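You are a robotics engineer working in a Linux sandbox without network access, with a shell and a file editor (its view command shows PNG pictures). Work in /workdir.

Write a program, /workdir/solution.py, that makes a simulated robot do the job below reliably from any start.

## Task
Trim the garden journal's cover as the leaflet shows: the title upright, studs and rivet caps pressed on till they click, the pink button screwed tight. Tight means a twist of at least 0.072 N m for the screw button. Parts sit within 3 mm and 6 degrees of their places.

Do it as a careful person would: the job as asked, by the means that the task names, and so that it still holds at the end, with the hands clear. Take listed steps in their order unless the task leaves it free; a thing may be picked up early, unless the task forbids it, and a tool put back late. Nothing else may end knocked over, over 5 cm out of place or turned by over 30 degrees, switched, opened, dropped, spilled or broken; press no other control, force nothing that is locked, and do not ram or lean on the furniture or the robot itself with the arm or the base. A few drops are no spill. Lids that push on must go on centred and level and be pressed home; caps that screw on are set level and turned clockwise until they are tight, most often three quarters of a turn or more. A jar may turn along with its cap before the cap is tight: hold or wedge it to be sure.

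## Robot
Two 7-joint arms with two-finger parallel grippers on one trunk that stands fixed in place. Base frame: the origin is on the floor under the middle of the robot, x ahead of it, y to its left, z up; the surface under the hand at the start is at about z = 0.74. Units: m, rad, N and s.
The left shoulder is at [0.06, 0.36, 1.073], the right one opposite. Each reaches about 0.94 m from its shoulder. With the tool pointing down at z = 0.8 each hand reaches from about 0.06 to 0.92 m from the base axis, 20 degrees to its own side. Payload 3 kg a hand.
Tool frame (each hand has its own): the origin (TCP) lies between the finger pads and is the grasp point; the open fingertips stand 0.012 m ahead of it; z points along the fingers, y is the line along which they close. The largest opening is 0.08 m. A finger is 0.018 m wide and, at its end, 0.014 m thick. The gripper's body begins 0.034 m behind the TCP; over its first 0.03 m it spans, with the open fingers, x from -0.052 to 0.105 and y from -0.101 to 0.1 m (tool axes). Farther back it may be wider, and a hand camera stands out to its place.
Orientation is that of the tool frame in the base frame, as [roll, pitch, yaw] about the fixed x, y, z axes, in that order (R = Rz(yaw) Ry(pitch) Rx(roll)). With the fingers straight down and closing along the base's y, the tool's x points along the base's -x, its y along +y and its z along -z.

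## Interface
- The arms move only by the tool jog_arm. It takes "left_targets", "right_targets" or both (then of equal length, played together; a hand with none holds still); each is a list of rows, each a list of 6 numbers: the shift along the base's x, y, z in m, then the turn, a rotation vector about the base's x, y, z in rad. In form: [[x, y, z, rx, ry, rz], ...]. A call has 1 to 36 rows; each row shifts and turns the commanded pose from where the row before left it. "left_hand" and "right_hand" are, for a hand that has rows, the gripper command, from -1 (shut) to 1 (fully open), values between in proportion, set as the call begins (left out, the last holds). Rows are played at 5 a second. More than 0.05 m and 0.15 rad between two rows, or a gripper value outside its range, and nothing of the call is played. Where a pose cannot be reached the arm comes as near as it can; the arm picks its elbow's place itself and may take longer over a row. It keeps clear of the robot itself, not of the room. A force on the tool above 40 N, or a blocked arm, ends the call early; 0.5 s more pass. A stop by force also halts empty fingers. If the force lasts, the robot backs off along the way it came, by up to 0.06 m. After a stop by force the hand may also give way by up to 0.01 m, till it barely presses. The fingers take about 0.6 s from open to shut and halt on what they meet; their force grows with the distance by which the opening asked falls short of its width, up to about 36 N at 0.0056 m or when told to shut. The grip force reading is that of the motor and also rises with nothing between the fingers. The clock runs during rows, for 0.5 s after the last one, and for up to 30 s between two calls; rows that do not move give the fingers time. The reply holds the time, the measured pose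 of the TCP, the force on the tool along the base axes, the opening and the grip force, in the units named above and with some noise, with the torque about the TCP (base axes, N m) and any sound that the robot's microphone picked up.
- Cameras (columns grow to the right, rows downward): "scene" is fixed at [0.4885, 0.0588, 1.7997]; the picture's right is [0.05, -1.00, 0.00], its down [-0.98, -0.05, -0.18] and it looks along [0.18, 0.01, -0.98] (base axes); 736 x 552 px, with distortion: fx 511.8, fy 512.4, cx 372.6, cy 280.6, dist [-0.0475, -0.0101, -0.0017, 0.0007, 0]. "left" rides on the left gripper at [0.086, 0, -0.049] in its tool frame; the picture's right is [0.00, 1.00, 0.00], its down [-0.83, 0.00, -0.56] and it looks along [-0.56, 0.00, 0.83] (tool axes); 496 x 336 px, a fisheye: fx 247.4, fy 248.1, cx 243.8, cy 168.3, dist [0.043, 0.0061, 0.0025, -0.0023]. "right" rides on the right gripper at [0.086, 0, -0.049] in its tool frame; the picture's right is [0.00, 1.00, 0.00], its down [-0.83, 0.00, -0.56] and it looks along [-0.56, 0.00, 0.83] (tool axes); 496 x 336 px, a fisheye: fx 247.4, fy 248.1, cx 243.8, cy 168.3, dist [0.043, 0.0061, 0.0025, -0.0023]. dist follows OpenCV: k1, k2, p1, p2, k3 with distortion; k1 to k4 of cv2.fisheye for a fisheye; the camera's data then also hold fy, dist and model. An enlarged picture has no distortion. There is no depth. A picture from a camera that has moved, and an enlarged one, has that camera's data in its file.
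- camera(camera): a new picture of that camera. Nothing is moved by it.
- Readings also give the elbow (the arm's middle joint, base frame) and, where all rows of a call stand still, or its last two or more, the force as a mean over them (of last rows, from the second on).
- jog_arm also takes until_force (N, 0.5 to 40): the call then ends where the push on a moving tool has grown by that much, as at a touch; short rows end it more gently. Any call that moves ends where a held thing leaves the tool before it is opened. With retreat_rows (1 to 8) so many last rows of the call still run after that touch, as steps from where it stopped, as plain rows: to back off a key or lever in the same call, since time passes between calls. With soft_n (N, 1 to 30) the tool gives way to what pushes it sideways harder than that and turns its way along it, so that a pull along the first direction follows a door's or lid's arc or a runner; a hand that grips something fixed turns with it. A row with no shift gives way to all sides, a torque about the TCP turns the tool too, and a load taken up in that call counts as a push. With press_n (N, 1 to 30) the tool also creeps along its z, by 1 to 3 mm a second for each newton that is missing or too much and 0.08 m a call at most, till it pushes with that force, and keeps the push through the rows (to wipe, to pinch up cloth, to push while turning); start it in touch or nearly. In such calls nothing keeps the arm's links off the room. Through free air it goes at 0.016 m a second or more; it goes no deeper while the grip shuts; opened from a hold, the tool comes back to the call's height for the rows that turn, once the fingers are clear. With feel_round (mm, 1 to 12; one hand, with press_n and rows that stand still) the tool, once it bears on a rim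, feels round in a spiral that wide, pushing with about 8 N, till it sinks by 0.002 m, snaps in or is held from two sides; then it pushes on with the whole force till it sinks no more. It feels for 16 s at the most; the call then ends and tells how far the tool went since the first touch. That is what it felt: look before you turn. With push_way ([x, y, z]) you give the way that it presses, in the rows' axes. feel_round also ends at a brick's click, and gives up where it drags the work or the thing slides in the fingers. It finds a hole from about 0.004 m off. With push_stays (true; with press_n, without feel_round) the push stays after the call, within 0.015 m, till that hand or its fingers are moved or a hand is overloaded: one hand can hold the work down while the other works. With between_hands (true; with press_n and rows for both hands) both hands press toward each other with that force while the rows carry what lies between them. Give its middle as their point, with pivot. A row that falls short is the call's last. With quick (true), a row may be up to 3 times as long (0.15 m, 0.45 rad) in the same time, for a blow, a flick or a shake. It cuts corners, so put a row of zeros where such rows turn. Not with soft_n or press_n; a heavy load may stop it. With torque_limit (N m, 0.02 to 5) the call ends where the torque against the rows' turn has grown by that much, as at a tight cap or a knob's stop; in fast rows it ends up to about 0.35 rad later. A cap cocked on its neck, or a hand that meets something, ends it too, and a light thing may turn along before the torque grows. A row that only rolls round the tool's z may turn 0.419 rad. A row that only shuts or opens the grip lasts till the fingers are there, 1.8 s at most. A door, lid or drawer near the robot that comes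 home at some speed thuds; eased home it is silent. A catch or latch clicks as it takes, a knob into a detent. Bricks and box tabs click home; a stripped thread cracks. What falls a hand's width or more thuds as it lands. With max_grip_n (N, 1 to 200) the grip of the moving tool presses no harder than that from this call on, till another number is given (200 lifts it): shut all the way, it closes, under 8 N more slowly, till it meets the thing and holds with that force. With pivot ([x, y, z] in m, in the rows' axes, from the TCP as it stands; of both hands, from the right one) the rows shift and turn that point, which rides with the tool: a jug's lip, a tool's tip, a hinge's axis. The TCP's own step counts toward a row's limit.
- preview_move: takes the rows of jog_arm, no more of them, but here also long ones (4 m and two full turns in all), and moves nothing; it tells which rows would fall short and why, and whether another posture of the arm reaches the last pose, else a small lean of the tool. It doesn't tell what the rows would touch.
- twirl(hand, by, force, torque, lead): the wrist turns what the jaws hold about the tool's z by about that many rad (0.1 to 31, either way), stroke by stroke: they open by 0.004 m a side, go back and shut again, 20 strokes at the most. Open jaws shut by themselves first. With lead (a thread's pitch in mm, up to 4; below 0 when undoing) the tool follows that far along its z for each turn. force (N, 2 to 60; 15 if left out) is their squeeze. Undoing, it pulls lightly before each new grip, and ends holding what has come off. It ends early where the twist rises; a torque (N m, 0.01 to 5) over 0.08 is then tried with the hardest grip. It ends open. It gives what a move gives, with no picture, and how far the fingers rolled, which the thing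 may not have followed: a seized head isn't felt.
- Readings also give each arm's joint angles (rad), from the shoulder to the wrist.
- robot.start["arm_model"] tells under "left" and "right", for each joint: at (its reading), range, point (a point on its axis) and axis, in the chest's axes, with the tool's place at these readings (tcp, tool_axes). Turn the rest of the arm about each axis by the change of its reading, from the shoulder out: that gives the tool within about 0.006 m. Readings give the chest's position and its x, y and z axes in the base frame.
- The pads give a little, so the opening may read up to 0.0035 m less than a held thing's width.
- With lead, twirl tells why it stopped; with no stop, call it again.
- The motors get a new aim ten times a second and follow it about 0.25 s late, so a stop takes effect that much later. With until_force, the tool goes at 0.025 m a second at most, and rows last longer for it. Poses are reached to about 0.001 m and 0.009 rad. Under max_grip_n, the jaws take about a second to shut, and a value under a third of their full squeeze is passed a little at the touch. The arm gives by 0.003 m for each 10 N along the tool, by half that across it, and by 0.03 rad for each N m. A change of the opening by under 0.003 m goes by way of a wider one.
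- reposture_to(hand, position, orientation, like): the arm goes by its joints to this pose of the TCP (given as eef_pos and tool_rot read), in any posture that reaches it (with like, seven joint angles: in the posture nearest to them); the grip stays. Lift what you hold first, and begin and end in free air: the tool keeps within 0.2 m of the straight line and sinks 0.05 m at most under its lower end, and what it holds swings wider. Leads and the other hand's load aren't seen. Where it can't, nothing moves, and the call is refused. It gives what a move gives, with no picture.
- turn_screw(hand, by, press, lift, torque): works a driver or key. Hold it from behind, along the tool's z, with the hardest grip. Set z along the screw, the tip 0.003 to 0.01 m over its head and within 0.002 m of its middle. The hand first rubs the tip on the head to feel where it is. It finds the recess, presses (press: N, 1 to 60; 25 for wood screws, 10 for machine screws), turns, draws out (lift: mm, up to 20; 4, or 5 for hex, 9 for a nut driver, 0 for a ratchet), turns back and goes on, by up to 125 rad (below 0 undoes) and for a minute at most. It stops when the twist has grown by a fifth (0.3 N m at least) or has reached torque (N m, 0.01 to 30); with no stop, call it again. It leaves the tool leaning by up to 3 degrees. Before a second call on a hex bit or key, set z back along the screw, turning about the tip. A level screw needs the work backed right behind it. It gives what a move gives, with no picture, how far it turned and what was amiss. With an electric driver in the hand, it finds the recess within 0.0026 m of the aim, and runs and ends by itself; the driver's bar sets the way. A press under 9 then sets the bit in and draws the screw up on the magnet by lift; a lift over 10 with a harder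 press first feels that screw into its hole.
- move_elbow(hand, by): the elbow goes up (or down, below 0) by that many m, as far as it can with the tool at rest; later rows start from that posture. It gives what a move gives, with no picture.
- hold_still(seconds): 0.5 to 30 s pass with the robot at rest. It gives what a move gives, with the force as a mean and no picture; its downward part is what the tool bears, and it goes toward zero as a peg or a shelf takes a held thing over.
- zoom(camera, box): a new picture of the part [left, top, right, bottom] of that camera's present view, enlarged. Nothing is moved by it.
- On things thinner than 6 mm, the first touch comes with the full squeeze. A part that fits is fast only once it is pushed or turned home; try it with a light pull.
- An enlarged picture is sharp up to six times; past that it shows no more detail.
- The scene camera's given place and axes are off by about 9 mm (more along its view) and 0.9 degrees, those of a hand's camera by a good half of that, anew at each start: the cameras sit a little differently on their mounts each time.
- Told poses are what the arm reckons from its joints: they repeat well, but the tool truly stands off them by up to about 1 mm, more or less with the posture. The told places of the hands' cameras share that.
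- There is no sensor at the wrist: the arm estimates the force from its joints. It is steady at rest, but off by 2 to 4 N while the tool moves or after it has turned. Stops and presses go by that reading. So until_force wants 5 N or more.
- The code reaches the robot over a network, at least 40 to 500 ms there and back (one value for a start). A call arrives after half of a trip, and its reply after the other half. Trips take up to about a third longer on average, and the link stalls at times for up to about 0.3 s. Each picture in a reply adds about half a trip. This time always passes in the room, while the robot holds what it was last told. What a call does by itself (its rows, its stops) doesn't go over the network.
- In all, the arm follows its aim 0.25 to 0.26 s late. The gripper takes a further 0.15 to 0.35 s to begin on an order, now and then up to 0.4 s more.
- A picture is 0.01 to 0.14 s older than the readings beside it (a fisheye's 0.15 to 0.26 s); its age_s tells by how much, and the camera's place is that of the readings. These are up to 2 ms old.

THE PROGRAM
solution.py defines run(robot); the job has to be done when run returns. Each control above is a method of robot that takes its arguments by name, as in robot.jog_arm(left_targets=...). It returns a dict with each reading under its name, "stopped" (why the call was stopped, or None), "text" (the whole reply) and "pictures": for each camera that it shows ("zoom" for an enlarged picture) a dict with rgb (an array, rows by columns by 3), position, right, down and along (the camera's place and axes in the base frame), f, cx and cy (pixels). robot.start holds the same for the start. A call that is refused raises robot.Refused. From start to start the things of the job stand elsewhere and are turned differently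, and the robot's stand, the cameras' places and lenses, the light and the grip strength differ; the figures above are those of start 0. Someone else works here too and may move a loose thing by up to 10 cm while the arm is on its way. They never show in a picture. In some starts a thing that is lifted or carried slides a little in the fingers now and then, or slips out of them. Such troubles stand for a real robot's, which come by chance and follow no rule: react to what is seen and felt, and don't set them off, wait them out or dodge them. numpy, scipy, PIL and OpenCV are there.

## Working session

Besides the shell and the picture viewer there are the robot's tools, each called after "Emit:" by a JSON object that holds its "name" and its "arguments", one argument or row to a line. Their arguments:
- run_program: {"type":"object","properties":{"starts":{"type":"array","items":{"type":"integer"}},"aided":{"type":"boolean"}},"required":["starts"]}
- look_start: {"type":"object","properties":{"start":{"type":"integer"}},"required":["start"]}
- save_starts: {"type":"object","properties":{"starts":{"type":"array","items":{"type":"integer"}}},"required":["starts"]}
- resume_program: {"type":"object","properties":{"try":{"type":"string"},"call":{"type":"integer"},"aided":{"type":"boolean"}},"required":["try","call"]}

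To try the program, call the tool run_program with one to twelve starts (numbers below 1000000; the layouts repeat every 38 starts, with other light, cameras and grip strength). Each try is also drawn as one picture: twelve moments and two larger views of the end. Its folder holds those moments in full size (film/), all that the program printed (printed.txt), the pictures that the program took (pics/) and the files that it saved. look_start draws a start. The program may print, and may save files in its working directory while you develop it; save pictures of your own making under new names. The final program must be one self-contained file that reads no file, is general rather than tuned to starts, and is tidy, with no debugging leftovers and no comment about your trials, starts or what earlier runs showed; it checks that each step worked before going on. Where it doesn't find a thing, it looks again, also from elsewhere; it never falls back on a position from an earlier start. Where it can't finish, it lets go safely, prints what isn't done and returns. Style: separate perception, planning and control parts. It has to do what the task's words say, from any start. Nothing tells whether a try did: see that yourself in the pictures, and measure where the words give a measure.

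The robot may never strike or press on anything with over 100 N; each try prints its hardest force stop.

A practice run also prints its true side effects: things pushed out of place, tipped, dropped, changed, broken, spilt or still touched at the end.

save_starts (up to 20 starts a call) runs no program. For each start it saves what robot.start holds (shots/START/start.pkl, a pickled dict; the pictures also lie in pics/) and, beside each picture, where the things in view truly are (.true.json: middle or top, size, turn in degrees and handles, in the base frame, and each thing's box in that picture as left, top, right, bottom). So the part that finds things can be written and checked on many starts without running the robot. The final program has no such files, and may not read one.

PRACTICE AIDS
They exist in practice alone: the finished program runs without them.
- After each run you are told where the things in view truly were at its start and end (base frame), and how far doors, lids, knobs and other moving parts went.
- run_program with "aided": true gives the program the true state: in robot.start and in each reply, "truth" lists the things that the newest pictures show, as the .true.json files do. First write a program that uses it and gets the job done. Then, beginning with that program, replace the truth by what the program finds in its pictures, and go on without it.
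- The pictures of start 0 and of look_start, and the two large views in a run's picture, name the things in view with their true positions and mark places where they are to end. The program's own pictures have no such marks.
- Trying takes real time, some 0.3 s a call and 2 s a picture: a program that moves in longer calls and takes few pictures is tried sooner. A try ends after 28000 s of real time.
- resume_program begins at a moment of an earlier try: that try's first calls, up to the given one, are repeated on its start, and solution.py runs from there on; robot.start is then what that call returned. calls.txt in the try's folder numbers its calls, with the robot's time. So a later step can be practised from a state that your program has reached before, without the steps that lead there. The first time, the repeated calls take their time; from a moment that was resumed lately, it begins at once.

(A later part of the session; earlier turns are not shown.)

```bash
cd /workdir; cat src/50_job.py
```

```text
# ======================================================================================
# The job
# ======================================================================================

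TRIES_PER_PART = 10
LIGHT_PRESS, FIRM_PRESS = 12.0, 25.0             # N, on caps and studs
TIGHT = 0.11                                     # N m, with a margin over the 0.072 that is asked for


class Job:
    def __init__(self, robot):
        self.mishaps = (Setback, robot.Refused, ValueError, cv2.error)      # the last two: a fit that breaks down
        self.arms = [Arm(robot, "left"), Arm(robot, "right")]
        self.reaches = {arm.reach: arm for arm in self.arms}
        self.arm = None                          # the arm at work; the other one is parked
        self.scene = None
        self.journals = {}                       # the journal's pose as each arm reckons it
        self.load = None                         # the part in the hand, with its pose in the tool frame
        self.earlier_clicks = 0                  # those heard before the present part was taken up

    @property
    def clicks(self):
        return sum(arm.clicks for arm in self.arms)

    @property
    def clicked(self):
        return self.clicks > self.earlier_clicks

    # ------------------------------------------------------------ getting about

    def relief(self):
        return self.scene.relief() if self.scene else Relief(TABLE_GUESS)

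    @property
    def carry_height(self):
        return (self.scene.table if self.scene else TABLE_GUESS) + COVER_HEIGHT + CARRY_HEIGHT

    def above(self, tool):
        """The pose raised so far that the hand and its load clear everything on the table."""
        lowest = tool.outward(self.load.corners)[:, 2].min() + 20 * MM if self.load else np.inf
        return tool.moved(max(0, self.carry_height - min(tool.at[2], lowest)) * UP)

    def travel(self, goal, opening=None):
        """Rise to the carrying height and go through free air to a pose, or to that height above it."""
        arm, start = self.arm, self.above(self.arm.tool)
        path = arm.reach.path(start, self.above(goal), self.relief(), max(opening or 0, arm.opening))
        if opening is not None and start.at[2] > arm.tool.at[2] + 5 * MM:
            arm.move(start)
        arm.move(start, *path, opening=opening)

    def park(self):
        self.travel(Pose(self.arm.reach.shoulder + [0.32, 0.17 * self.arm.reach.side, -0.05], DOWN))
        if self.arm.twisted:
            self.arm.untwist()

    def use(self, arm):
        if self.arm not in (arm, None):
            self.park()
        self.arm = arm
        if arm in self.journals:
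            self.scene.journal = self.journals[arm]

    def nearer_arm(self, point):
        return min(self.arms, key=lambda arm: flat_distance(arm.reach.shoulder, point))

    def overlook(self, point, swing=0.0, distance=0.33):
        """A wide view from well above a point."""
        arm = self.arm
        self.travel(viewpoint(arm.reach, arm.camera.mount, np.array(point), self.relief(),
                              arm.reach.heading(point) + swing * arm.reach.side, 0.4, distance), FULL_OPENING)
        return arm.look()

    def close_views(self, thing, yaw):
        """Go to one viewpoint of a thing after another. Yields whether enough of them have been visited."""
        arm = self.arm
        tools = list(islice(close_viewpoints(arm.reach, arm.camera.mount, thing.centre,
                                             self.scene.relief(pick=thing), yaw, self.carry_height), 3))
        for tool in tools:
            self.travel(tool, FULL_OPENING)
            yield tool is not tools[0] or len(tools) == 1

    def look_at(self, thing, margin=12 * MM):
        """A close view of a thing. Where the journal may hide some of a knob, its cover is left out."""
        cover = self.scene.journal.outward(lifted(rectangle(*COVER_SIZE), 0) + COVER_MIDDLE)
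        screens = [self.arm.tool.inward(cover)] if thing.kind.is_knob and thing.middle[2] < cover[0, 2] - 0.02 else []
        return self.arm.look(thing.centre, np.linalg.norm(thing.corners - thing.centre, axis=1).max() + margin, screens)

    # ------------------------------------------------------------ learning the table

    def survey(self):
        """Look over the table with both hands, calibrate their cameras and find everything."""
        views = []
        self.use(self.arms[1])
        for arm in self.arms:
            self.use(arm)
            overviews = [self.overlook((x, 0.05 + arm.reach.side * y, TABLE_GUESS))
                         for x, y in ((0.55, 0.26), (0.76, 0.28), (0.72, 0))]
            tones = np.concatenate([view.tones[view.clear > 0] for view in overviews])
            arm.camera.table_tones = np.median(tones, axis=0)
            views += overviews + self.calibrate(overviews)
        self.scene.leaflet = find_leaflet(views, self.scene.table)
        self.scene.scan(views, (*HOLDERS, *PLATES, *KNOBS))
        self.scene.note_holders()

    def calibrate(self, overviews):
        """Calibrate the working arm's camera. Returns the views of the journal that it took for that."""
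        arm = self.arm
        for attempt in range(4):
            journal = self.scene.journal if self.journals else find_journal(overviews, TABLE_GUESS)
            if journal is None:
                overviews = [self.overlook((0.6 + 0.05 * attempt, y, TABLE_GUESS), -0.4 * attempt)
                             for y in (0.3, 0.1, -0.1)]
                continue
            self.scene = Scene(journal, find_leaflet(overviews, TABLE_GUESS))
            views = []
            for swing, lean in ((-2.3, 0.3), (-1.2, 0.0), (1.1, 0.0), (0.0, 0.1)):
                yaw = arm.reach.heading(journal.at) + (swing + 0.15 * attempt) * arm.reach.side
                tool = viewpoint(arm.reach, arm.camera.mount, journal.at, self.relief(), yaw, lean, 0.21)
                self.travel(tool, FULL_OPENING)
                views.append(arm.look(journal.outward(COVER_MIDDLE), 0.12))
            self.travel(arm.tool.moved([-0.15, 0.03 * attempt * arm.reach.side, 0]), 30 * MM)
            journal = calibrate(arm.look(arm.tool.outward(PAD_MIDDLE), 36 * MM), views, journal)
            if journal:
                self.journals[arm] = self.scene.journal = journal
                return views
        raise Setback(f"the {arm.side} camera does not find the journal's posts")

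    def search(self, kind, near):
        """Look for a missing part, first where it was last known and then all over the table."""
        scene = self.scene
        spots = sorted(level_grid((0.45, -0.4), (0.86, 0.51), scene.table, 0.2).reshape(-1, 3),
                       key=lambda point: flat_distance(point, near))
        near = np.array([*np.clip(near[:2], (0.45, -0.5), (0.86, 0.5)), scene.table])
        views, mistaken = [], []
        for point, swing in [(near, 0), (near, -2.4), *product(spots, [0]), *product(spots, [-2.4])]:
            if self.arm.reach.side * point[1] < -0.15:
                self.use(next(arm for arm in self.arms if arm is not self.arm))
            views.append(self.overlook(point, swing, 0.27))
            scene.follow_holders(views[-1])
            scene.scan(views[-1:], KNOBS)
            hunches = scene.hunches(views, kind, near) if len(views) == 2 else ()
            for guess in (*scene.strays(views[-1], kind), *hunches):
                if scene.lacks(kind) and not nearest(mistaken, guess.middle, 5 * MM):
                    if not self.examine(guess, self.arm.reach.yaw(self.arm.tool)):
                        mistaken.append(guess)
            if not scene.lacks(kind):
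                return

    def find(self, kind):
        """The loose parts of a kind; any that are missing are looked for."""
        if self.scene.lacks(kind):
            self.search(kind, self.arm.tool.at)
        if not self.scene.all_of(kind):
            raise Setback(f"no {kind.name} is to be found")
        return self.scene.all_of(kind)

    def examine(self, part, yaw):
        """Look at a loose part closely and return it as it is now, or None if it is not there."""
        scene, kind = self.scene, part.kind
        views = []
        for enough in self.close_views(part, yaw):
            if not views:
                wide = self.arm.look()
                scene.forget(part)
                scene.scan([wide], KNOBS)
                seen = scene.sightings(wide, kind, part.middle[2] - kind.middle[2] - scene.table, 4 * MM)
                part = nearest(seen, part.middle, kind.shape.radius + 15 * MM) or part
                scene.forget(part)
            views.append(self.look_at(part, 10 * MM + kind.shape.radius / 3))
            found = measure(views, part) if enough else None
            if found and not scene.is_picture(found):
                found = replace(found, pose=grip_frame(found))
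                scene.note(found)
                return found
        return None

    def go_to(self, part, plan):
        """Bring the better arm to a part and look closely. Returns the part and what grip `plan` gives for it."""
        grip = plan(part)
        for _ in range(2):
            reach = grip.reach if grip else self.nearer_arm(part.middle).reach
            self.use(self.reaches[reach])
            part = self.examine(part, reach.yaw(grip.tool) if grip else reach.heading(part.middle))
            if part is None:
                raise Setback("the part is not where it was seen")
            grip = plan(part)
            if grip is None or grip.reach is reach:
                break
        return part, grip

    # ------------------------------------------------------------ handling a part

    def pick(self, part, grip):
        if grip is None:
            raise Setback(f"no hand can grip the {part.kind.name}")
        self.use(self.reaches[grip.reach])
        arm, kind = self.arm, part.kind
        self.scene.tried.append(grip.tool)
        self.travel(grip.tool, grip.opening)
        self.scene.forget(part)
        arm.settle(grip.tool.moved((np.ptp(part.corners[:, 2]) + 14 * MM) * UP))
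        spare = grip.hold - FIRM_HOLD
        if arm.feel_to(grip.tool.at[2], 5 * MM) > max(spare, 1.5 * MM):
            raise Setback("the hand met something beside the part")
        grounded = part.corners[:, 2].min() < self.relief().under(part.middle) + 3 * MM
        if grounded and spare < MM:              # a shallow grip goes on down to the touch
            arm.feel_to(arm.tool.at[2] - 5 * MM)
        arm.open(0)
        held = arm.tool.inverse() @ part.pose
        if not arm.holds(kind) or arm.feel_to(arm.tool.at[2] + 14 * MM, 4 * MM) > 4 * MM or not arm.holds(kind):
            self.let_go(grip.opening)
            raise Setback("the part did not come up with the fingers")
        self.load = Thing(kind, held.moved([0, -held.outward(kind.waist)[1], 0]))
        self.scene.tried.clear()

    def draw_out(self, part):
        """Draw a part that lies too awkwardly to be gripped into the open, under the fingertips."""
        arm = self.arm
        plan = drag(arm.reach, part, self.scene)
        if plan is None:
            raise Setback(f"no hand can get at the {part.kind.name}")
        tool, slide = plan
        self.scene.tried.append(tool)
        self.travel(tool, 0)
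        self.scene.forget(part)
        arm.settle(tool.moved((np.ptp(part.corners[:, 2]) + 5 * MM) * UP))
        arm.feel_to(tool.at[2])
        arm.draw_along(slide)
        self.let_go(0)

    def let_go(self, opening):
        self.arm.open(opening)
        self.load = None
        self.arm.move(self.arm.tool.moved(15 * MM * UP), self.above(self.arm.tool), stride=15 * MM)

    def check_load(self):
        """Measure how the part lies in the fingers now."""
        arm, kind = self.arm, self.load.kind
        if not arm.holds(kind):
            raise Setback("the part has left the fingers")
        held = measure_in_hand(self.look_at(Thing(kind, arm.tool @ self.load.pose)), kind, self.load.pose)
        if held is None:
            raise Setback("the part does not lie in the fingers as it should")
        return held

    def set_down(self):
        """Put the held part on a free spot of the table, to be gripped anew."""
        arm, scene, kind = self.arm, self.scene, self.load.kind
        relief = scene.relief()
        plans = (setting_down(arm.reach, kind, self.load.pose, point, relief, scene.journal.yaw - np.pi / 2)
                 for point in free_spots(scene, kind, arm.tool.at)[::4])
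        plan = next(filter(None, plans), None)
        if plan is None:
            raise Setback("there is no room to put the part down")
        self.travel(plan.tool)
        arm.move(plan.tool.moved(25 * MM * UP), stride=25 * MM)
        if arm.feel_to(plan.tool.at[2], 5 * MM) > 7 * MM:
            raise Setback("something stands where the part was to be put down")
        part = Thing(kind, arm.tool @ self.load.pose)
        self.let_go(plan.opening)
        if kind.is_knob or part.pose.tilt < 45 * DEG:
            scene.note(Thing(kind, Pose.level([*part.middle[:2], scene.table], part.pose.yaw)))
        else:                                    # it topples toward the hand, and has to be looked for
            arm.move(arm.tool.moved(-50 * MM * arm.tool.axes[:, 2]), stride=5 * MM)

    def line_up(self, place, plan, relief):
        """Bring the held part exactly over its posts. Returns the final plan and the part's pose in the hand."""
        arm, scene = self.arm, self.scene
        self.travel(plan.tool)
        view = arm.look(screens=[self.load.corners])
        self.journals[arm] = scene.journal = refine_journal(view, scene.journal, scene.bare_posts, 4 * MM,
                                                            np.array([1.5 * MM, 1.5 * MM, 0.15 * MM, 0.3 * DEG]))[0]
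        held = self.load.pose
        for measured in range(5):
            plan = placing(arm.reach, place, held, scene.journal, relief, 2 * MM, plan.tool)
            if plan is None:
                raise Setback("the part cannot be fitted as it lies in the fingers")
            lowest = Thing(place.kind, plan.tool @ held).corners[:, 2].min()
            over = plan.tool.moved((scene.journal.at[2] + place.seat + place.rise + 5 * MM - lowest) * UP)
            shift, rotation = over.at - arm.tool.at, turn_between(arm.tool.axes, over.axes)
            if np.linalg.norm(rotation) > 12 * DEG:
                self.travel(over)
            arm.settle(over)
            if measured and np.linalg.norm(shift) < 2 * MM and np.linalg.norm(rotation) < 2 * DEG:
                return plan, held
            held = self.check_load()
        raise Setback("the part keeps shifting in the fingers")

    def height_over_seat(self, place, held):
        return (self.arm.tool @ held).at[2] - self.scene.journal.at[2] - place.seat

    def thread_on(self, place, plan, held):
        """Lower the held part over its posts, feeling round for them if it catches on their tips."""
        arm = self.arm
        if arm.feel_to(plan.tool.at[2]) > 1.2 * MM and self.height_over_seat(place, held) > place.rise - 2.5 * MM:
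            arm.press(10, feel_round=3)
            if not self.clicked and self.height_over_seat(place, self.check_load()) > place.rise - 2 * MM:
                raise Setback("the part does not go onto its post")

    def put_on(self, places):
        """Put the held part on one of the places and return that, or put it down for another grip."""
        arm, scene, kind = self.arm, self.scene, self.load.kind
        reliefs = {place: scene.relief(place=place) for place in places}
        plans = {place: placing(arm.reach, place, self.load.pose, scene.journal, reliefs[place], slack=MM)
                 for place in places}
        if not any(plans.values()) or (kind.is_knob and hold_on(kind, self.load.pose) < FIRM_HOLD):
            return self.set_down()
        place = min((place for place in places if plans[place]), key=lambda place: plans[place].cost)
        plan, held = self.line_up(place, plans[place], reliefs[place])
        self.thread_on(place, plan, held)
        if kind in SNAP_ONS and not self.clicked:
            arm.press(LIGHT_PRESS)
            if not self.clicked:
                arm.press(1.5 * LIGHT_PRESS, feel_round=2)
        self.let_go(plan.opening)
        return place

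    # ------------------------------------------------------------ making a part fast

    def over_knob(self, place, height, opening):
        """Go over a knob in its place. Returns a nearly upright pose with the fingertips `height` over its seat."""
        arm, seat = self.arm, (self.scene.journal @ place.pose).at
        plan = hand_over(arm.reach, seat + height * UP, self.scene.relief(place=place), opening)
        if plan is None:
            raise Setback("the hand cannot get over the part")
        self.travel(plan.tool, opening)
        arm.settle(plan.tool.moved((place.kind.shape.height + place.play + 2 * MM - height) * UP))
        return plan.tool

    def press_from_above(self, place):
        self.arm.feel_to(self.over_knob(place, place.kind.shape.height, 0).at[2])
        self.arm.press(FIRM_PRESS)
        self.let_go(0)

    def screw_tight(self, place, afresh):
        """Turn the button till the twist is there; `afresh` first undoes it, in case that it sits askew."""
        arm, opening = self.arm, BUTTON.width + 12 * MM
        tool = self.over_knob(place, 4.5 * MM, opening)
        if arm.feel_to(tool.at[2]) > 3 * MM:
            raise Setback("the fingers do not get round the button")
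        if afresh:
            arm.twirl(-3 * np.pi, 2 * TIGHT)
            arm.open(opening)
        for _ in range(6):
            arm.settle(Pose(tool.at, turn(tilt_of(tool.axes) - tilt_of(arm.tool.axes)) @ arm.tool.axes))
            if arm.twirl(4 * np.pi, TIGHT) and arm.twirl(1.0, TIGHT):
                return self.let_go(opening)
        raise Setback("the button does not come tight")

    def sits_home(self, place):
        """Look whether a part sits in its place, all the way down."""
        expected, views = Thing(place.kind, self.scene.journal @ place.pose), []
        for enough in self.close_views(expected, self.arm.reach.yaw(self.arm.tool)):
            views.append(self.look_at(expected))
            found = measure(views, expected) if enough else None
            if found and self.scene.is_on(found, place, 2 * MM):
                return True
        return False

    def make_fast(self, place):
        """Finish the work on a part that has been put on its place, and check it."""
        kind = place.kind
        if kind is BUTTON:
            for afresh in (False, True):
                self.screw_tight(place, afresh)
                if self.sits_home(place):
                    return
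        elif kind.is_knob:
            if not self.clicked:
                self.press_from_above(place)
            if self.clicked or self.sits_home(place):
                return
        elif self.sits_home(place):
            return
        raise Setback("the part does not sit in its place")

    def press_again(self):
        """Go over the caps and studs, the latest first, while there are fewer clicks than parts."""
        pressed = [place for place in self.scene.fitted if place.kind in SNAP_ONS]
        for place in reversed(pressed):
            if self.clicks < len(pressed):
                self.use(self.nearer_arm((self.scene.journal @ place.pose).at))
                self.press_from_above(place)
        return True

    # ------------------------------------------------------------ the course of the job

    def push_to(self, knob, goal):
        """Push a knob to a spot with the held frame. Returns the knob as it is afterwards."""
        arm, scene, slide = self.arm, self.scene, (goal - knob.pose.at) * [1, 1, 0]
        plan = stroke(arm.reach, self.load.pose, knob, slide, scene.relief(pick=knob))
        if plan is None:
            return knob
        run_up = RUN_UP * unit(slide)
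        self.travel(plan.tool.moved(-run_up))
        arm.settle(plan.tool.moved(20 * MM * UP - run_up))
        if arm.feel_to(plan.tool.at[2], 5 * MM) < 3 * MM:
            arm.follow([arm.tool.moved(run_up + slide)], 4 * MM, until_force=TOUCH)
        arm.move(arm.tool.moved(-run_up), self.above(arm.tool.moved(-slide)), stride=15 * MM)
        scene.forget(knob)
        seen = scene.sightings(arm.look(screens=[self.load.corners]), knob.kind, 0)
        knob = nearest(seen, goal, 40 * MM) or replace(knob, pose=knob.pose.moved(slide))
        scene.note(knob)
        return knob

    def push_into_reach(self, knob):
        """Push a knob to where it can be gripped, with the label frame as a long finger. False if there is no way."""
        scene, frame = self.scene, self.find(FRAME)[0]
        for reach in sorted(self.reaches, key=lambda reach: flat_distance(reach.shoulder, knob.middle)):
            grip = pusher_grip(reach, frame, scene)
            held = grip.tool.inverse() @ frame.pose if grip else pusher_hold(50)
            if push_route(self.reaches, reach, held, knob, scene):
                break
        else:
            return False
        fetch = partial(pusher_grip, reach) if grip else partial(best_grip, self.reaches)
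        self.pick(*self.go_to(frame, partial(fetch, scene=scene)))
        for _ in range(5 if grip else 0):
            for goal in push_route(self.reaches, reach, self.load.pose, knob, scene):
                knob = self.push_to(knob, goal)
                if flat_distance(knob.middle, goal) > 8 * MM:
                    break
            if best_grip(self.reaches, knob, scene, dearest=HARD):
                break
        self.set_down()
        return True

    def bring_nearer(self):
        """Move one knob that will be awkward to grip later. Returns whether there is none left that can be moved."""
        scene = self.scene
        for kind in (*PLATES, *KNOBS):
            self.find(kind)
        plan = partial(best_grip, self.reaches, scene=scene)
        trimmed = replace(scene, fitted=[place for stage in STAGES for place in stage])
        grips = {knob: plan(knob) for knob in scene.all_of(*KNOBS) if not plan(knob, scene=trimmed, dearest=EASY)}
        for awkward in sorted(grips, key=lambda knob: grips[knob].cost if grips[knob] else np.inf):
            knob, grip = self.go_to(awkward, plan)
            if grip:
                self.pick(knob, grip)
                self.set_down()
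            if grip or self.push_into_reach(knob):
                return False
        return True

    def fit_next(self, stage):
        """Take one part of a stage a step nearer to its place. Returns whether the stage is done."""
        scene = self.scene
        places = [place for place in stage if place not in scene.fitted]
        plan = partial(best_grip, self.reaches, places=places, scene=scene)
        parts = sorted(self.find(stage[0].kind),         # first any that lie on the cover
                       key=lambda part: (part.middle[2] < scene.journal.at[2], part.middle[1]))
        part, grip = self.go_to(next(filter(plan, parts), parts[0]), plan)
        self.earlier_clicks = self.clicks
        place = next((place for place in places if scene.is_on(part, place, place.play)), None)
        if place is None and grip is None:
            self.draw_out(part)
        elif place is None:
            self.pick(part, grip)
            place = self.put_on(places)
        if place:
            scene.forget(part)
            try:
                self.make_fast(place)
            except Setback:
                scene.note(Thing(place.kind, scene.journal @ place.pose))
                raise
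            scene.fitted.append(place)
        return all(place in scene.fitted for place in stage)

    def recover(self):
        """After a setback: get the hand clear, look at what lies under it, and empty it."""
        arm = self.arm
        arm.jog([STILL] * 3)
        if self.load and arm.opening < 3 * MM:
            self.load = None
        arm.feel_to(self.above(arm.tool).at[2], 5 * MM)
        self.scene.scan([arm.look(screens=[self.load.corners] if self.load else [])], KNOBS)
        if self.load:
            self.set_down()

    def persist(self, step, tries):
        """Repeat a step till it is done, recovering from each setback. Returns whether it got done."""
        set_back = False
        for _ in range(tries):
            try:
                if set_back or self.load:
                    self.recover()
                if self.arm.twisted:
                    self.park()
                set_back = False
                if step():
                    return True
            except self.mishaps as setback:
                print(f"Setback: {setback}.")
                set_back = True
        return False

    def stand_clear(self):
        """Put down whatever the hand still holds and take it away."""
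        if not self.persist(lambda: not self.load, 3):
            self.arm.feel_to(self.scene.table, 5 * MM)
            self.let_go(self.arm.opening + 10 * MM)
        self.park()

    def work(self):
        self.survey()
        self.persist(self.bring_nearer, 2 * TRIES_PER_PART)
        for stage in STAGES:
            if not self.persist(partial(self.fit_next, stage), TRIES_PER_PART * len(stage)):
                return
            if stage[0].kind in SNAP_ONS:
                self.persist(self.press_again, 2)

    def run(self):
        for part_of_job in (self.work, self.stand_clear):
            try:
                part_of_job()
            except self.mishaps as setback:
                print(f"Stopped: {setback}.")
        fitted = self.scene.fitted if self.scene else []
        missing = [place.name for stage in STAGES for place in stage if place not in fitted]
        if missing:
            print("Not done: " + "; ".join(missing))
        else:
            print(f"The cover is trimmed: {self.clicks} caps and studs clicked, and the button took {TIGHT} N m.")


def run(robot):
    Job(robot).run()
```

```bash
cd /workdir; grep -n "met something\|Setback\|Stopped" runs/035_start20/printed.txt | head -30; grep -n "pick\|met some" runs/035_start20/trace.txt | cut -c1-220 | head -40
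```

```text
1:Setback: DROPPED title card.
2:Setback: DROPPED key charm.
3:Setback: the hand met something beside the part.
4:Setback: the hand met something beside the part.
5:Setback: the hand met something beside the part.
6:Setback: the hand met something beside the part.
7:Setback: the hand met something beside the part.
8:Setback: the hand met something beside the part.
9:Setback: the hand met something beside the part.
11: 40   111 > pick [<grip c1.2 P[677.  306.  764.1] y97.3 t180.0 o42>]
26: 62   158 > pick [<grip c4.5 P[705.3 246.5 760.9] y76.5 t180.0 o42>]
41: 89   202 > pick [<grip c0.5 P[612.5 297.8 764.5] y97.4 t180.0 o46>]
53:112   246 > pick [<grip c5.2 P[818.  -56.6 764.8] y-93.6 t165.0 o35>]
92:188   461 > pick [<grip c9.0 P[700.3   0.9 755. ] y91.7 t180.0 o35>]
95:191   471 SETBACK the hand met something beside the part
103:206   504 > pick [<grip c11.5 P[700.5   0.6 754.5] y91.6 t180.0 o35>]
106:209   513 SETBACK the hand met something beside the part
114:224   546 > pick [<grip c14.0 P[700.2   0.8 755.1] y91.9 t180.0 o35>]
117:229   564 SETBACK the hand met something beside the part
125:244   598 > pick [<grip c16.5 P[700.4   0.7 754.9] y91.6 t180.0 o35>]
128:247   608 SETBACK the hand met something beside the part
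136:262   643 > pick [<grip c19.0 P[700.1   0.4 754.5] y91.8 t180.0 o35>]
139:265   654 SETBACK the hand met something beside the part
150:287   713 > pick [<grip c22.6 P[700.    0.2 755. ] y-88.3 t177.5 o35>]
154:293   734 SETBACK the hand met something beside the part
162:309   777 > pick [<grip c24.0 P[700.4   0.1 754.6] y91.7 t180.0 o35>]
166:314   790 SETBACK the hand met something beside the part
```

```bash
cd /workdir; cat src/30_plan.py
```

```text
# ======================================================================================
# Planning
# ======================================================================================

DOWN = np.diag([-1.0, 1.0, -1.0])                # fingers down, camera on the robot's side
PAD_MIDDLE = np.array([0, 0, 3.5]) * MM
FINGER_GAP = 0.7 * MM                            # the least room under the fingertips
CARRY_HEIGHT = 56 * MM                           # of the TCP above the cover
THREADED = 4.0 * MM                              # a plate is let go at least this far down its post
LEAST_HOLD, FIRM_HOLD = 2 * MM, 3 * MM           # of a part's flank: to lift it, and to press it on
RUN_UP = 5 * MM                                  # a push starts this far from the knob
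FLATTEST_LEAN = 92.5                             # degrees, of the hand as it turns a part over
RELAY_COST = 5.0                                 # costs are such that 1 is like 10 degrees of lean
EASY, HARD = 3.5, 8.5                            # the costs of a grip that can wait, and of one that barely works


@lru_cache(maxsize=8192)
def tool_axes(yaw, lean=0.0, roll=0.0):
    """A positive lean, about the line of closing, raises the camera."""
    return turn(yaw * UP) @ DOWN @ Rotation.from_euler("YX", [lean, roll]).as_matrix()


def tilt_of(axes):
    """The level rotation vector that takes a downward tool to the tool's direction."""
    return unit(np.array([axes[1, 2], -axes[0, 2], 0])) * np.arccos(np.clip(-axes[2, 2], -1, 1))


@lru_cache(maxsize=64)
def hand_points(narrowest, widest):
    """Points (tool frame) of the fingers as they sweep between two openings, and of the rest of the hand."""
    def filled(step, *spans):
        return box_corners(*(np.linspace(a, b, 1 + int(np.ceil(abs(b - a) / step))) for a, b in spans)) * MM

    inner, outer = narrowest / MM / 2, widest / MM / 2
    finger = np.r_[filled(4.5, (-9, 9), (inner, outer + 14.5), (-5, 12)),
                   filled(6, (-10, 10), (inner + 14, outer + 21), (-14, -20)),
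                   filled(6, (-11, 11), (inner + 14, outer + 26), (-22, -28))]
    body = np.r_[filled(8, (-15, 15), (-102, 102), (-34.5, -34.5)), filled(8, (-20, 20), (-102, 102), (-40, -40)),
                 filled(8, (-24, 24), (-102, 102), (-55, -55)), filled(8, (-52, -30), (-16, 16), (-45.5, -80)),
                 filled(10, (30, 88), (-15, 15), (-47, -57)), filled(12, (75, 110), (-15, 15), (-61, -82)),
                 filled(16, (-32, 32), (-102, 102), (-80, -112)),
                 np.concatenate([lifted(circle(52, corners=20), z) for z in range(-250, -100, 20)]) * MM]
    return np.r_[finger, finger * [1, -1, 1]], body


def headroom(tool, relief, *openings):
    """How far the hand could sink before it meets the relief, with the fingers anywhere between these openings."""
    fingers, body = map(tool.outward, hand_points(round(min(openings), 3), round(max(openings), 3)))
    return min(np.min(fingers[:, 2] - relief.under(fingers, relief.near)),
               np.min(body[:, 2] - relief.under(body, relief.wide)))


class Reach:
    """Which poses one arm's tool can take, and how comfortably."""
    FULL_STRETCH = 0.7175                        # from shoulder to wrist
    UPPER_ARM, FOREARM, WRIST_TO_TOOL, WRIST_OFFSET = 0.327, 0.393, 0.207, 0.088
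    TWIST_RANGE = 2.75                           # of the last joint, either way
    CROSSING = 0.24                              # how far the hand may go to the other arm's side

    def __init__(self, shoulder):
        self.shoulder = np.array(shoulder)
        self.side = np.sign(shoulder[1])

    def heading(self, point):
        return float(np.arctan2(point[1] - self.shoulder[1], point[0] - self.shoulder[0]))

    def may_get_to(self, point):
        return flat_distance(point, self.shoulder) < 0.92 and self.side * point[1] > -self.CROSSING

    def easy_yaw(self, point):
        """The tool's yaw with the last joint in the middle of its range."""
        return self.heading(point) - 0.79 * self.side

    def yaw(self, tool):
        """The tool's yaw, within half a turn of the easy one."""
        raw = Pose(tool.at, turn(-tilt_of(tool.axes)) @ tool.axes @ DOWN).yaw
        return self.easy_yaw(tool.at) + wrap(raw - self.easy_yaw(tool.at))

    def stretch(self, tool):
        way = tool.at - self.WRIST_TO_TOOL * tool.axes[:, 2] - self.shoulder
        along = way @ tool.axes[:, 2]
        return float(np.hypot(along, np.sqrt(way @ way - along ** 2) - self.WRIST_OFFSET))

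    def back_bend(self, tool):
        """The sine of the angle by which the tool points above the line of the forearm."""
        way, stretch = tool.at - self.WRIST_TO_TOOL * tool.axes[:, 2] - self.shoulder, self.stretch(tool)
        bend = np.arccos((stretch ** 2 + self.FOREARM ** 2 - self.UPPER_ARM ** 2) / (2 * stretch * self.FOREARM))
        dip = bend + 12 * DEG - np.arcsin(np.clip(way[2] / stretch, -1, 1))
        return tool.axes[:, 2] @ (np.sin(dip) * unit(way * [1, 1, 0]) + np.cos(dip) * UP)

    def cost(self, tool):
        """0 for an easy pose, more for an awkward one, infinite for one that the arm cannot take."""
        stretch = self.stretch(tool)
        if not 0.26 < stretch < self.FULL_STRETCH or self.side * tool.at[1] < -self.CROSSING:
            return np.inf
        twist = abs(self.yaw(tool) - self.easy_yaw(tool.at))
        if twist > self.TWIST_RANGE or self.back_bend(tool) > 0.25:
            return np.inf
        return max(0, stretch - 0.69) / 0.015 + 0.1 * twist ** 2 + 3 * max(0, -self.side * tool.at[1])

    def drawn_in(self, tool, relief, opening=FULL_OPENING):
        """The nearest pose toward the shoulder, or above it, that is within reach and in free air."""
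        inward = unit((self.shoulder - tool.at) * [1, 1, 0])
        for _ in range(100):
            if self.stretch(tool) > self.FULL_STRETCH:
                tool = tool.moved(4 * MM * inward)
            elif headroom(tool, relief, opening) < 12 * MM:
                tool = tool.moved(3 * MM * (inward + UP))
            else:
                break
        return tool

    def path(self, start, goal, relief, opening):
        """Poses from one pose in free air to another, with the last joint kept in its range."""
        ends = np.array([[*pose.at, *tilt_of(pose.axes), self.yaw(pose)] for pose in (start, goal)])
        change = ends[1] - ends[0]
        count = int(max(np.linalg.norm(change[:3]) / 0.035, np.linalg.norm(change[3:]) / 0.13)) + 1
        return [self.drawn_in(Pose(way[:3], turn(way[3:6]) @ tool_axes(way[6])), relief, opening)
                for way in np.linspace(*ends, count + 1)[1:-1]] + [goal]


# ---------------------------------------------------------------- where to look from

def viewpoint(reach, mount, point, relief, yaw, lean, distance):
    """A tool pose with the camera aimed at a point, as nearly as the arm's reach and the relief allow."""
    axes = tool_axes(yaw, lean)
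    return reach.drawn_in(Pose(point - axes @ mount.outward(distance * UP), axes), relief)


def close_viewpoints(reach, mount, point, relief, yaw, height):
    """Tool poses at about a height, and near a yaw, that see a point freely from different sides."""
    sights = []
    for lean, swing in product((0, 20 * DEG, 35 * DEG), (0, 50, -50, 100, -100, 150, -150, 200, -200, 250, -250)):
        if abs(yaw + swing * DEG - reach.easy_yaw(point)) > reach.TWIST_RANGE - 0.1:
            continue
        axes = tool_axes(yaw + swing * DEG, lean)
        distance = (point[2] - height - axes[2] @ mount.at) / (axes[2] @ mount.axes[:, 2])
        tool = viewpoint(reach, mount, point, relief, yaw + swing * DEG, lean, max(distance, 0.15))
        eye = tool @ mount
        sight = unit(point - eye.at)
        if (sight @ eye.axes[:, 2] > np.cos(18 * DEG) and not relief.hides(point - 8 * MM * UP, eye.at)
                and all(sight @ other < np.cos(18 * DEG) for other in sights) and reach.cost(tool) < np.inf):
            sights.append(sight)
            yield tool
    yield viewpoint(reach, mount, point, relief, reach.heading(point), 0.4, 0.22)


# ---------------------------------------------------------------- how to grip and where to let go

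@dataclass
class Grip:
    """A pose at which one arm's fingers close on a part, or open from it."""
    reach: Reach
    cost: float
    tool: Pose
    opening: float
    hold: float = 0.0         # how much of the part's flank the pads will cover


def cheapest(grips):
    return min((grip for grip in grips if grip and grip.cost < np.inf), key=lambda grip: grip.cost, default=None)


def distrust(tool, tried):
    """The cost of setting the fingers where they have been tried before."""
    return 2.5 * sum(np.linalg.norm(tool.at - old.at) < 9 * MM and abs(tool.axes[:, 1] @ old.axes[:, 1]) > 0.93
                     for old in tried)


def grip_frame(part):
    """The part's pose, level if it is nearly so; a round one is turned about its axis so that x points downhill."""
    kind, pose = part.kind, part.pose
    if np.sin(pose.tilt) < np.sin((15 if kind.is_knob and pose.tilt < 1 else 2.5) * DEG):
        level = Pose.level(part.middle - kind.middle, pose.yaw if kind.symmetry else 0)
        return about_middle(kind, level, np.pi * (pose.tilt > 1) * level.axes[:, 0])
    if kind.symmetry:
        return pose
    return Pose(pose.at, turn(np.arctan2(pose.axes[1, 2], pose.axes[0, 2]) * UP) @ turn([0, pose.tilt, 0]))


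def spins(kind):
    """The turns about its axis that leave a part the same."""
    return np.arange(0, 2 * np.pi - DEG, kind.symmetry or 10 * DEG)


def hold_on(kind, held):
    """How much of a held part's flank the pads cover."""
    return FINGERTIP - held.outward(kind.waist)[2] + kind.waist[2] - abs(held.axes[1, 2]) * kind.width / 2


@dataclass(order=True)
class Way:
    """How the fingers may stand on a part; in mm and degrees."""
    cost: float
    along: float              # from the part's usual grip toward its end
    yaw: float                # the tool's turns against the part
    lean: float
    roll: float
    across: float             # how far the part is off the middle of a pad
    sweep: float              # and off the middle between the pads; closing sweeps a knob there, which adds reach


@lru_cache(maxsize=None)
def ways_to_grip(kind):
    """The cheapest first."""
    strip = kind in (CARD, FRAME)
    farthest = (FULL_OPENING - kind.width) / MM / 2 - 3
    choices = product(range(-36, 37, 18) if strip else [0],
                      (0, -25, 25, -50, 50) if kind is KEY else [0], (0, 180) if kind in (CARD, KEY) else [0],
                      {*range(-180, 180, 5), *np.arange(2.5, 25, 5)},
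                      (*range(-12, 13, 2), -20, 20, -28, 28) if strip else range(-24, 25, 12) if kind is KEY else [0],
                      (0, -4, 4, -7, 7), np.linspace(-farthest, farthest, 5) if kind.is_knob else [0])
    return sorted(Way(abs(along) / 9 + abs(yaw) / 15 + max(lean / 10, -lean / 8) + abs(roll) / 3
                      + (across / 4.6) ** 4 + 2 * bool(sweep) + abs(sweep) / 30,
                      along, yaw + end, lean, roll, across, sweep)
                  for along, yaw, end, lean, roll, across, sweep in choices)


def grip_at(reach, part, relief, way, spin, tried):
    """The grip in a given way that goes as deep as is useful and as the relief allows, or None."""
    kind = part.kind
    axes = part.pose.axes @ tool_axes(way.yaw * DEG + spin, way.lean * DEG, way.roll * DEG)
    if axes[2, 2] > -np.cos(51 * DEG) or abs(axes[2, 1]) > 0.45:
        return None
    waist = part.pose.outward(kind.waist + [way.along * MM, 0, 0])
    depth = kind.waist[2] - 2.3 * MM if kind.is_knob and part.pose.tilt < 1 else max(6.5, 3.5 + abs(way.roll) / 4) * MM
    deepest = Pose(waist - axes @ [way.across * MM, way.sweep * MM, FINGERTIP - depth], axes)
    if reach.stretch(deepest) > 0.722:
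        return None
    ground_error = relief.under(waist) - part.corners[:, 2].min()
    ground_error *= abs(ground_error) < 3 * MM
    options = []
    for play, narrowness in ((6 * MM, 1), (14 * MM, 0)):
        opening = min(kind.width + play + 2 * abs(way.sweep) * MM, FULL_OPENING)
        room = ground_error + headroom(deepest, relief, kind.width, opening)
        for gap, lowness in ((0.5 * MM, 1), (2.3 * MM, 0)):
            tool = deepest.moved(max(0, gap - room) * UP)
            hold = hold_on(kind, tool.inverse() @ Pose(waist, part.pose.axes) @ Pose.level(-kind.waist))
            if hold <= LEAST_HOLD or abs(tool.inward(waist)[0]) > 8 * MM:
                break
            cost = reach.cost(tool) + narrowness + lowness + max(0, 5.5 - hold / MM) ** 2 / 3 + distrust(tool, tried)
            options.append(Grip(reach, cost, tool, opening, hold))
        if not options:
            break
    return cheapest(options)


def release(reach, kind, tool, relief, fall):
    """Letting go at a tool pose, or as little above it as the relief allows if that is less than `fall`."""
    cost = reach.cost(tool)
    if cost == np.inf:
        return None
    options = []
    for play, crowding in ((10 * MM, 0), (5 * MM, 0.7)):
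        short = max(0, FINGER_GAP - headroom(tool, relief, kind.width, kind.width + play))
        if short <= fall:
            options.append(Grip(reach, cost + crowding + 0.2 * short / MM, tool.moved(short * UP), kind.width + play))
    return cheapest(options)


def placing(reach, place, held, journal, relief, slack=0.0, near=None):
    """How to put a held part in its place, or at most `slack` short of it. Of equal ways, the nearest to a pose."""
    kind = place.kind
    fall = (0 if kind.is_knob else place.rise - THREADED) + slack
    options = []
    for spin in spins(kind):
        tool = journal @ place.pose @ Pose.level(np.zeros(3), spin) @ held.inverse()
        option = release(reach, kind, tool, relief, fall) if tool.axes[2, 2] < -np.cos(31 * DEG) else None
        if option and near:
            option.cost += abs(reach.yaw(tool) - reach.yaw(near)) / (30 * DEG)
        options.append(option)
    return cheapest(options)


def hand_over(reach, point, relief, opening, slide=np.zeros(3)):
    """The most upright pose with the middle between the fingertips at a point, and with room to slide from there."""
    options = []
    for yaw, lean in product(range(0, 360, 10), range(0, 21, 4)):
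        axes = tool_axes(yaw * DEG, lean * DEG)
        tool = Pose(point - FINGERTIP * axes[:, 2], axes)
        along = [tool.moved(share * slide) for share in ((0, 0.5, 1) if slide.any() else (0,))]
        if all(reach.cost(pose) < np.inf and headroom(pose, relief, opening) > MM for pose in along):
            options.append(Grip(reach, reach.cost(tool) + lean, tool, opening))
    return cheapest(options)


def can_tip_over(held):
    """Whether the hand, laid on its side, stands a card that was face down on its end and past the upright."""
    up = tool_axes(0, FLATTEST_LEAN * DEG)[2]
    return held.axes[:, 2] @ up > np.sin(6 * DEG) and held.at @ up < -30 * MM


def best_grip(reaches, part, scene, places=(), dearest=np.inf):
    """The grip, by either arm, that brings a part to one of the places most easily, directly or by way of the table."""
    kind, best = part.kind, None
    relief, *reliefs = (scene.relief(pick=part, place=place) for place in (None, *places))
    reaches = [reach for reach in reaches if reach.may_get_to(part.middle)]
    for way, reach in product(ways_to_grip(kind), reaches):
        cost = way.cost
        if cost >= dearest:
            break
        if abs(np.hypot(way.lean, way.roll) - part.pose.tilt / DEG) > 50:
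            continue
        grip = cheapest(grip_at(reach, part, relief, way, spin, scene.tried) for spin in spins(kind))
        if not grip or cost + grip.cost >= dearest:
            continue
        if places:
            held = grip.tool.inverse() @ part.pose
            if kind is CARD and part.pose.tilt > 165 * DEG and not can_tip_over(held):
                continue
            firm = not kind.is_knob or grip.hold > FIRM_HOLD + 0.5 * MM
            direct = firm and cheapest(placing(reach, place, held, scene.journal, at_place)
                                       for place, at_place in zip(places, reliefs))
            cost += direct.cost if direct else RELAY_COST
        if cost + grip.cost < dearest:
            best = replace(grip, cost=cost + grip.cost)
            dearest = best.cost
    return best


def free_spots(scene, kind, near):
    """Spots on the bare table that both arms reach, the roomiest and nearest first."""
    relief = scene.relief()
    room = relief.room_over(scene.table)
    spots = level_grid((0.46, -0.16), (0.69, 0.17), scene.table, 0.02).reshape(-1, 3)
    spare = np.minimum(relief.under(spots, room) - kind.shape.radius, 75 * MM)
    return spots[np.argsort(np.linalg.norm(spots - near, axis=1) + np.abs(spots[:, 1]) - 10 * spare)]


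def setting_down(reach, kind, held, spot_on_table, relief, yaw):
    """How to put a held part on the table as nearly upright, and as near to a yaw, as the hand can."""
    options = []
    for tool_yaw, lean in product(range(0, 360, 20), np.arange(-60, FLATTEST_LEAN + 1, 2.5)):
        turned = Pose(np.zeros(3), tool_axes(tool_yaw * DEG, lean * DEG))
        part = Thing(kind, turned @ held)
        tool = turned.moved(spot_on_table - [*part.centre[:2], part.corners[:, 2].min()])
        option = release(reach, kind, tool, relief, 12 * MM)
        if option:
            tilt = part.pose.tilt / DEG
            option.cost += 45 + abs(tilt - 90) if kind.is_knob and tilt > 45 else tilt      # or else on its side
            option.cost += 2 * abs(wrap(part.pose.yaw - yaw, kind.symmetry or 1e-6))
        options.append(option)
    return cheapest(options)


# ---------------------------------------------------------------- shifting a part that cannot be gripped

def slides_to_room(reach, part, relief):
    """The shifts by which a part can slide without falling off; first those that give it most room, within reach."""
    outline = part.pose.outward(lifted(walk_round(part.kind.shape.loops[0], 60)[0], 0))
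    floor = max(part.corners[:, 2].min(), relief.under(outline).min())
    ceiling = np.maximum(outline[:, 2], relief.under(outline)) + 2 * MM
    room = np.minimum(relief.room_over(floor + 2 * MM), 30 * MM)
    slides = [slide for length in (10, 20, 35) for slide in lifted(circle(length * MM, corners=16), 0)
              if np.mean(np.all(relief.under(np.linspace(outline, outline + slide, 20)) < ceiling, axis=0)) > 0.97
              and relief.under(part.centre + slide) > floor - 12 * MM]
    downhill = part.pose.axes[:, 2] * (not part.kind.is_knob)
    return sorted(slides, key=lambda slide: -relief.under(outline + slide, room).mean()
                  - 0.3 * slide @ downhill + 0.05 * np.linalg.norm(slide)
                  + 0.6 * max(0.7, flat_distance(part.centre + slide, reach.shoulder)))


def drag(reach, part, scene):
    """Where to set the shut fingers on a part, and the shift by which they draw it into the open; or None."""
    relief, shape = scene.relief(pick=part), part.kind.shape
    face = part.pose.outward(lifted(0.9 * walk_round(shape.loops[0], 12)[0], shape.height))
    if part.kind.is_knob:
        face = lifted([part.middle[:2]], part.corners[:, 2].max())
    elif part.pose.tilt > 55 * DEG:                # it stands on edge, and is pulled over by its top
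        face = part.corners[[part.corners[:, 2].argmax()]]
    for slide in islice(filter(partial(scene.may_slide, part), slides_to_room(reach, part, relief)), 12):
        options = [hand_over(reach, point, relief, 0, slide) for point in face]
        best = cheapest(replace(option, cost=option.cost / 10 + 2 * distrust(option.tool, scene.tried)
                                + np.linalg.norm(option.tool.at - part.centre - slide) / (10 * MM)
                                + option.tool.at[2] / (2 * MM))
                        for option in options if option)
        if best:
            return best.tool, slide
    return None


def pusher_hold(lean):
    """The label frame's pose in a slanting grip on its end, which makes it stand out like a long finger."""
    return (Pose(FRAME.waist + [39 * MM, 0, 0], tool_axes(0, lean * DEG)) @ Pose.level([4 * MM, 0, -6 * MM])).inverse()


def pusher_grip(reach, frame, scene):
    """The most slanting such grip that there is room for."""
    relief = scene.relief(pick=frame)
    ends = [frame.pose @ Pose.level(np.zeros(3), spin) for spin in spins(FRAME)]
    grips = (cheapest(release(reach, FRAME, end @ pusher_hold(lean).inverse(), relief, 8 * MM) for end in ends)
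             for lean in (62, 58, 54, 50, 45))
    return next(filter(None, grips), None)


def stroke(reach, held, knob, slide, relief):
    """The tool pose at which the side of the held frame's tip meets a knob, to take it along by `slide`; or None."""
    way, shape = unit(slide), knob.kind.shape
    outline = held.outward(np.concatenate([lifted(FRAME.shape.rim, z) for z in (0, FRAME.shape.height)]))
    foot = np.array([*knob.middle[:2], relief.under(knob.middle)]) - shape.radius * way
    options = []
    for side, lean, roll in product((1, -1), np.arange(-5, 31, 2.5), (0, 8, 16)):
        yaw = np.arctan2(way[1], way[0]) + side * np.pi / 2
        axes = turn(roll * DEG * np.cross(UP, way)) @ tool_axes(yaw, lean * DEG)
        points = outline @ axes.T
        tip = points[points[:, 2] < points[:, 2].min() + 6 * MM]
        contact = tip[tip @ way > np.max(tip @ way) - 1.5 * MM].mean(axis=0)
        tool = Pose(foot - [*contact[:2], tip[:, 2].min()], axes)
        along = [tool.moved(shift) for shift in np.linspace(-RUN_UP * way, slide, 4)]
        cost = max(reach.cost(along[0]), reach.cost(along[-1]))
        if cost < np.inf:
            swept = np.concatenate([pose.outward(outline) for pose in along])
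            rise = max(np.max(relief.under(swept) - swept[:, 2]) + MM,
                       3 * MM - min(headroom(pose, relief, FRAME.width) for pose in along))
            if rise < 0.65 * min(shape.flank, shape.radius):
                options.append(Grip(reach, cost + roll / 16 + rise / MM, tool.moved(rise * UP), FRAME.width))
    return cheapest(options)


def push_route(reaches, reach, held, knob, scene):
    """The spots by which the fewest short strokes take a knob to where it can be gripped; empty if there are none."""
    relief = scene.relief(pick=knob)
    room = relief.room_over(scene.table)
    least_room = min(knob.kind.shape.radius + MM, relief.under(knob.middle, room))
    others = replace(scene, things=[thing for thing in scene.things if thing is not knob])
    routes, visited = [(knob, [])], set()
    for here, route in routes:
        for slide in lifted(circle(25 * MM, corners=24), 0):
            there = replace(knob, pose=here.pose.moved(slide))
            cell = tuple(np.round(there.middle / (12 * MM)))
            if (cell not in visited and relief.under(np.linspace(here.middle, there.middle), room).min() >= least_room
                    and stroke(reach, held, here, slide, relief)):
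                visited.add(cell)
                routes.append((there, route + [there.pose.at]))
                if best_grip(reaches, there, others, dearest=HARD - 1.5):
                    return routes[-1][1]
    return []
```

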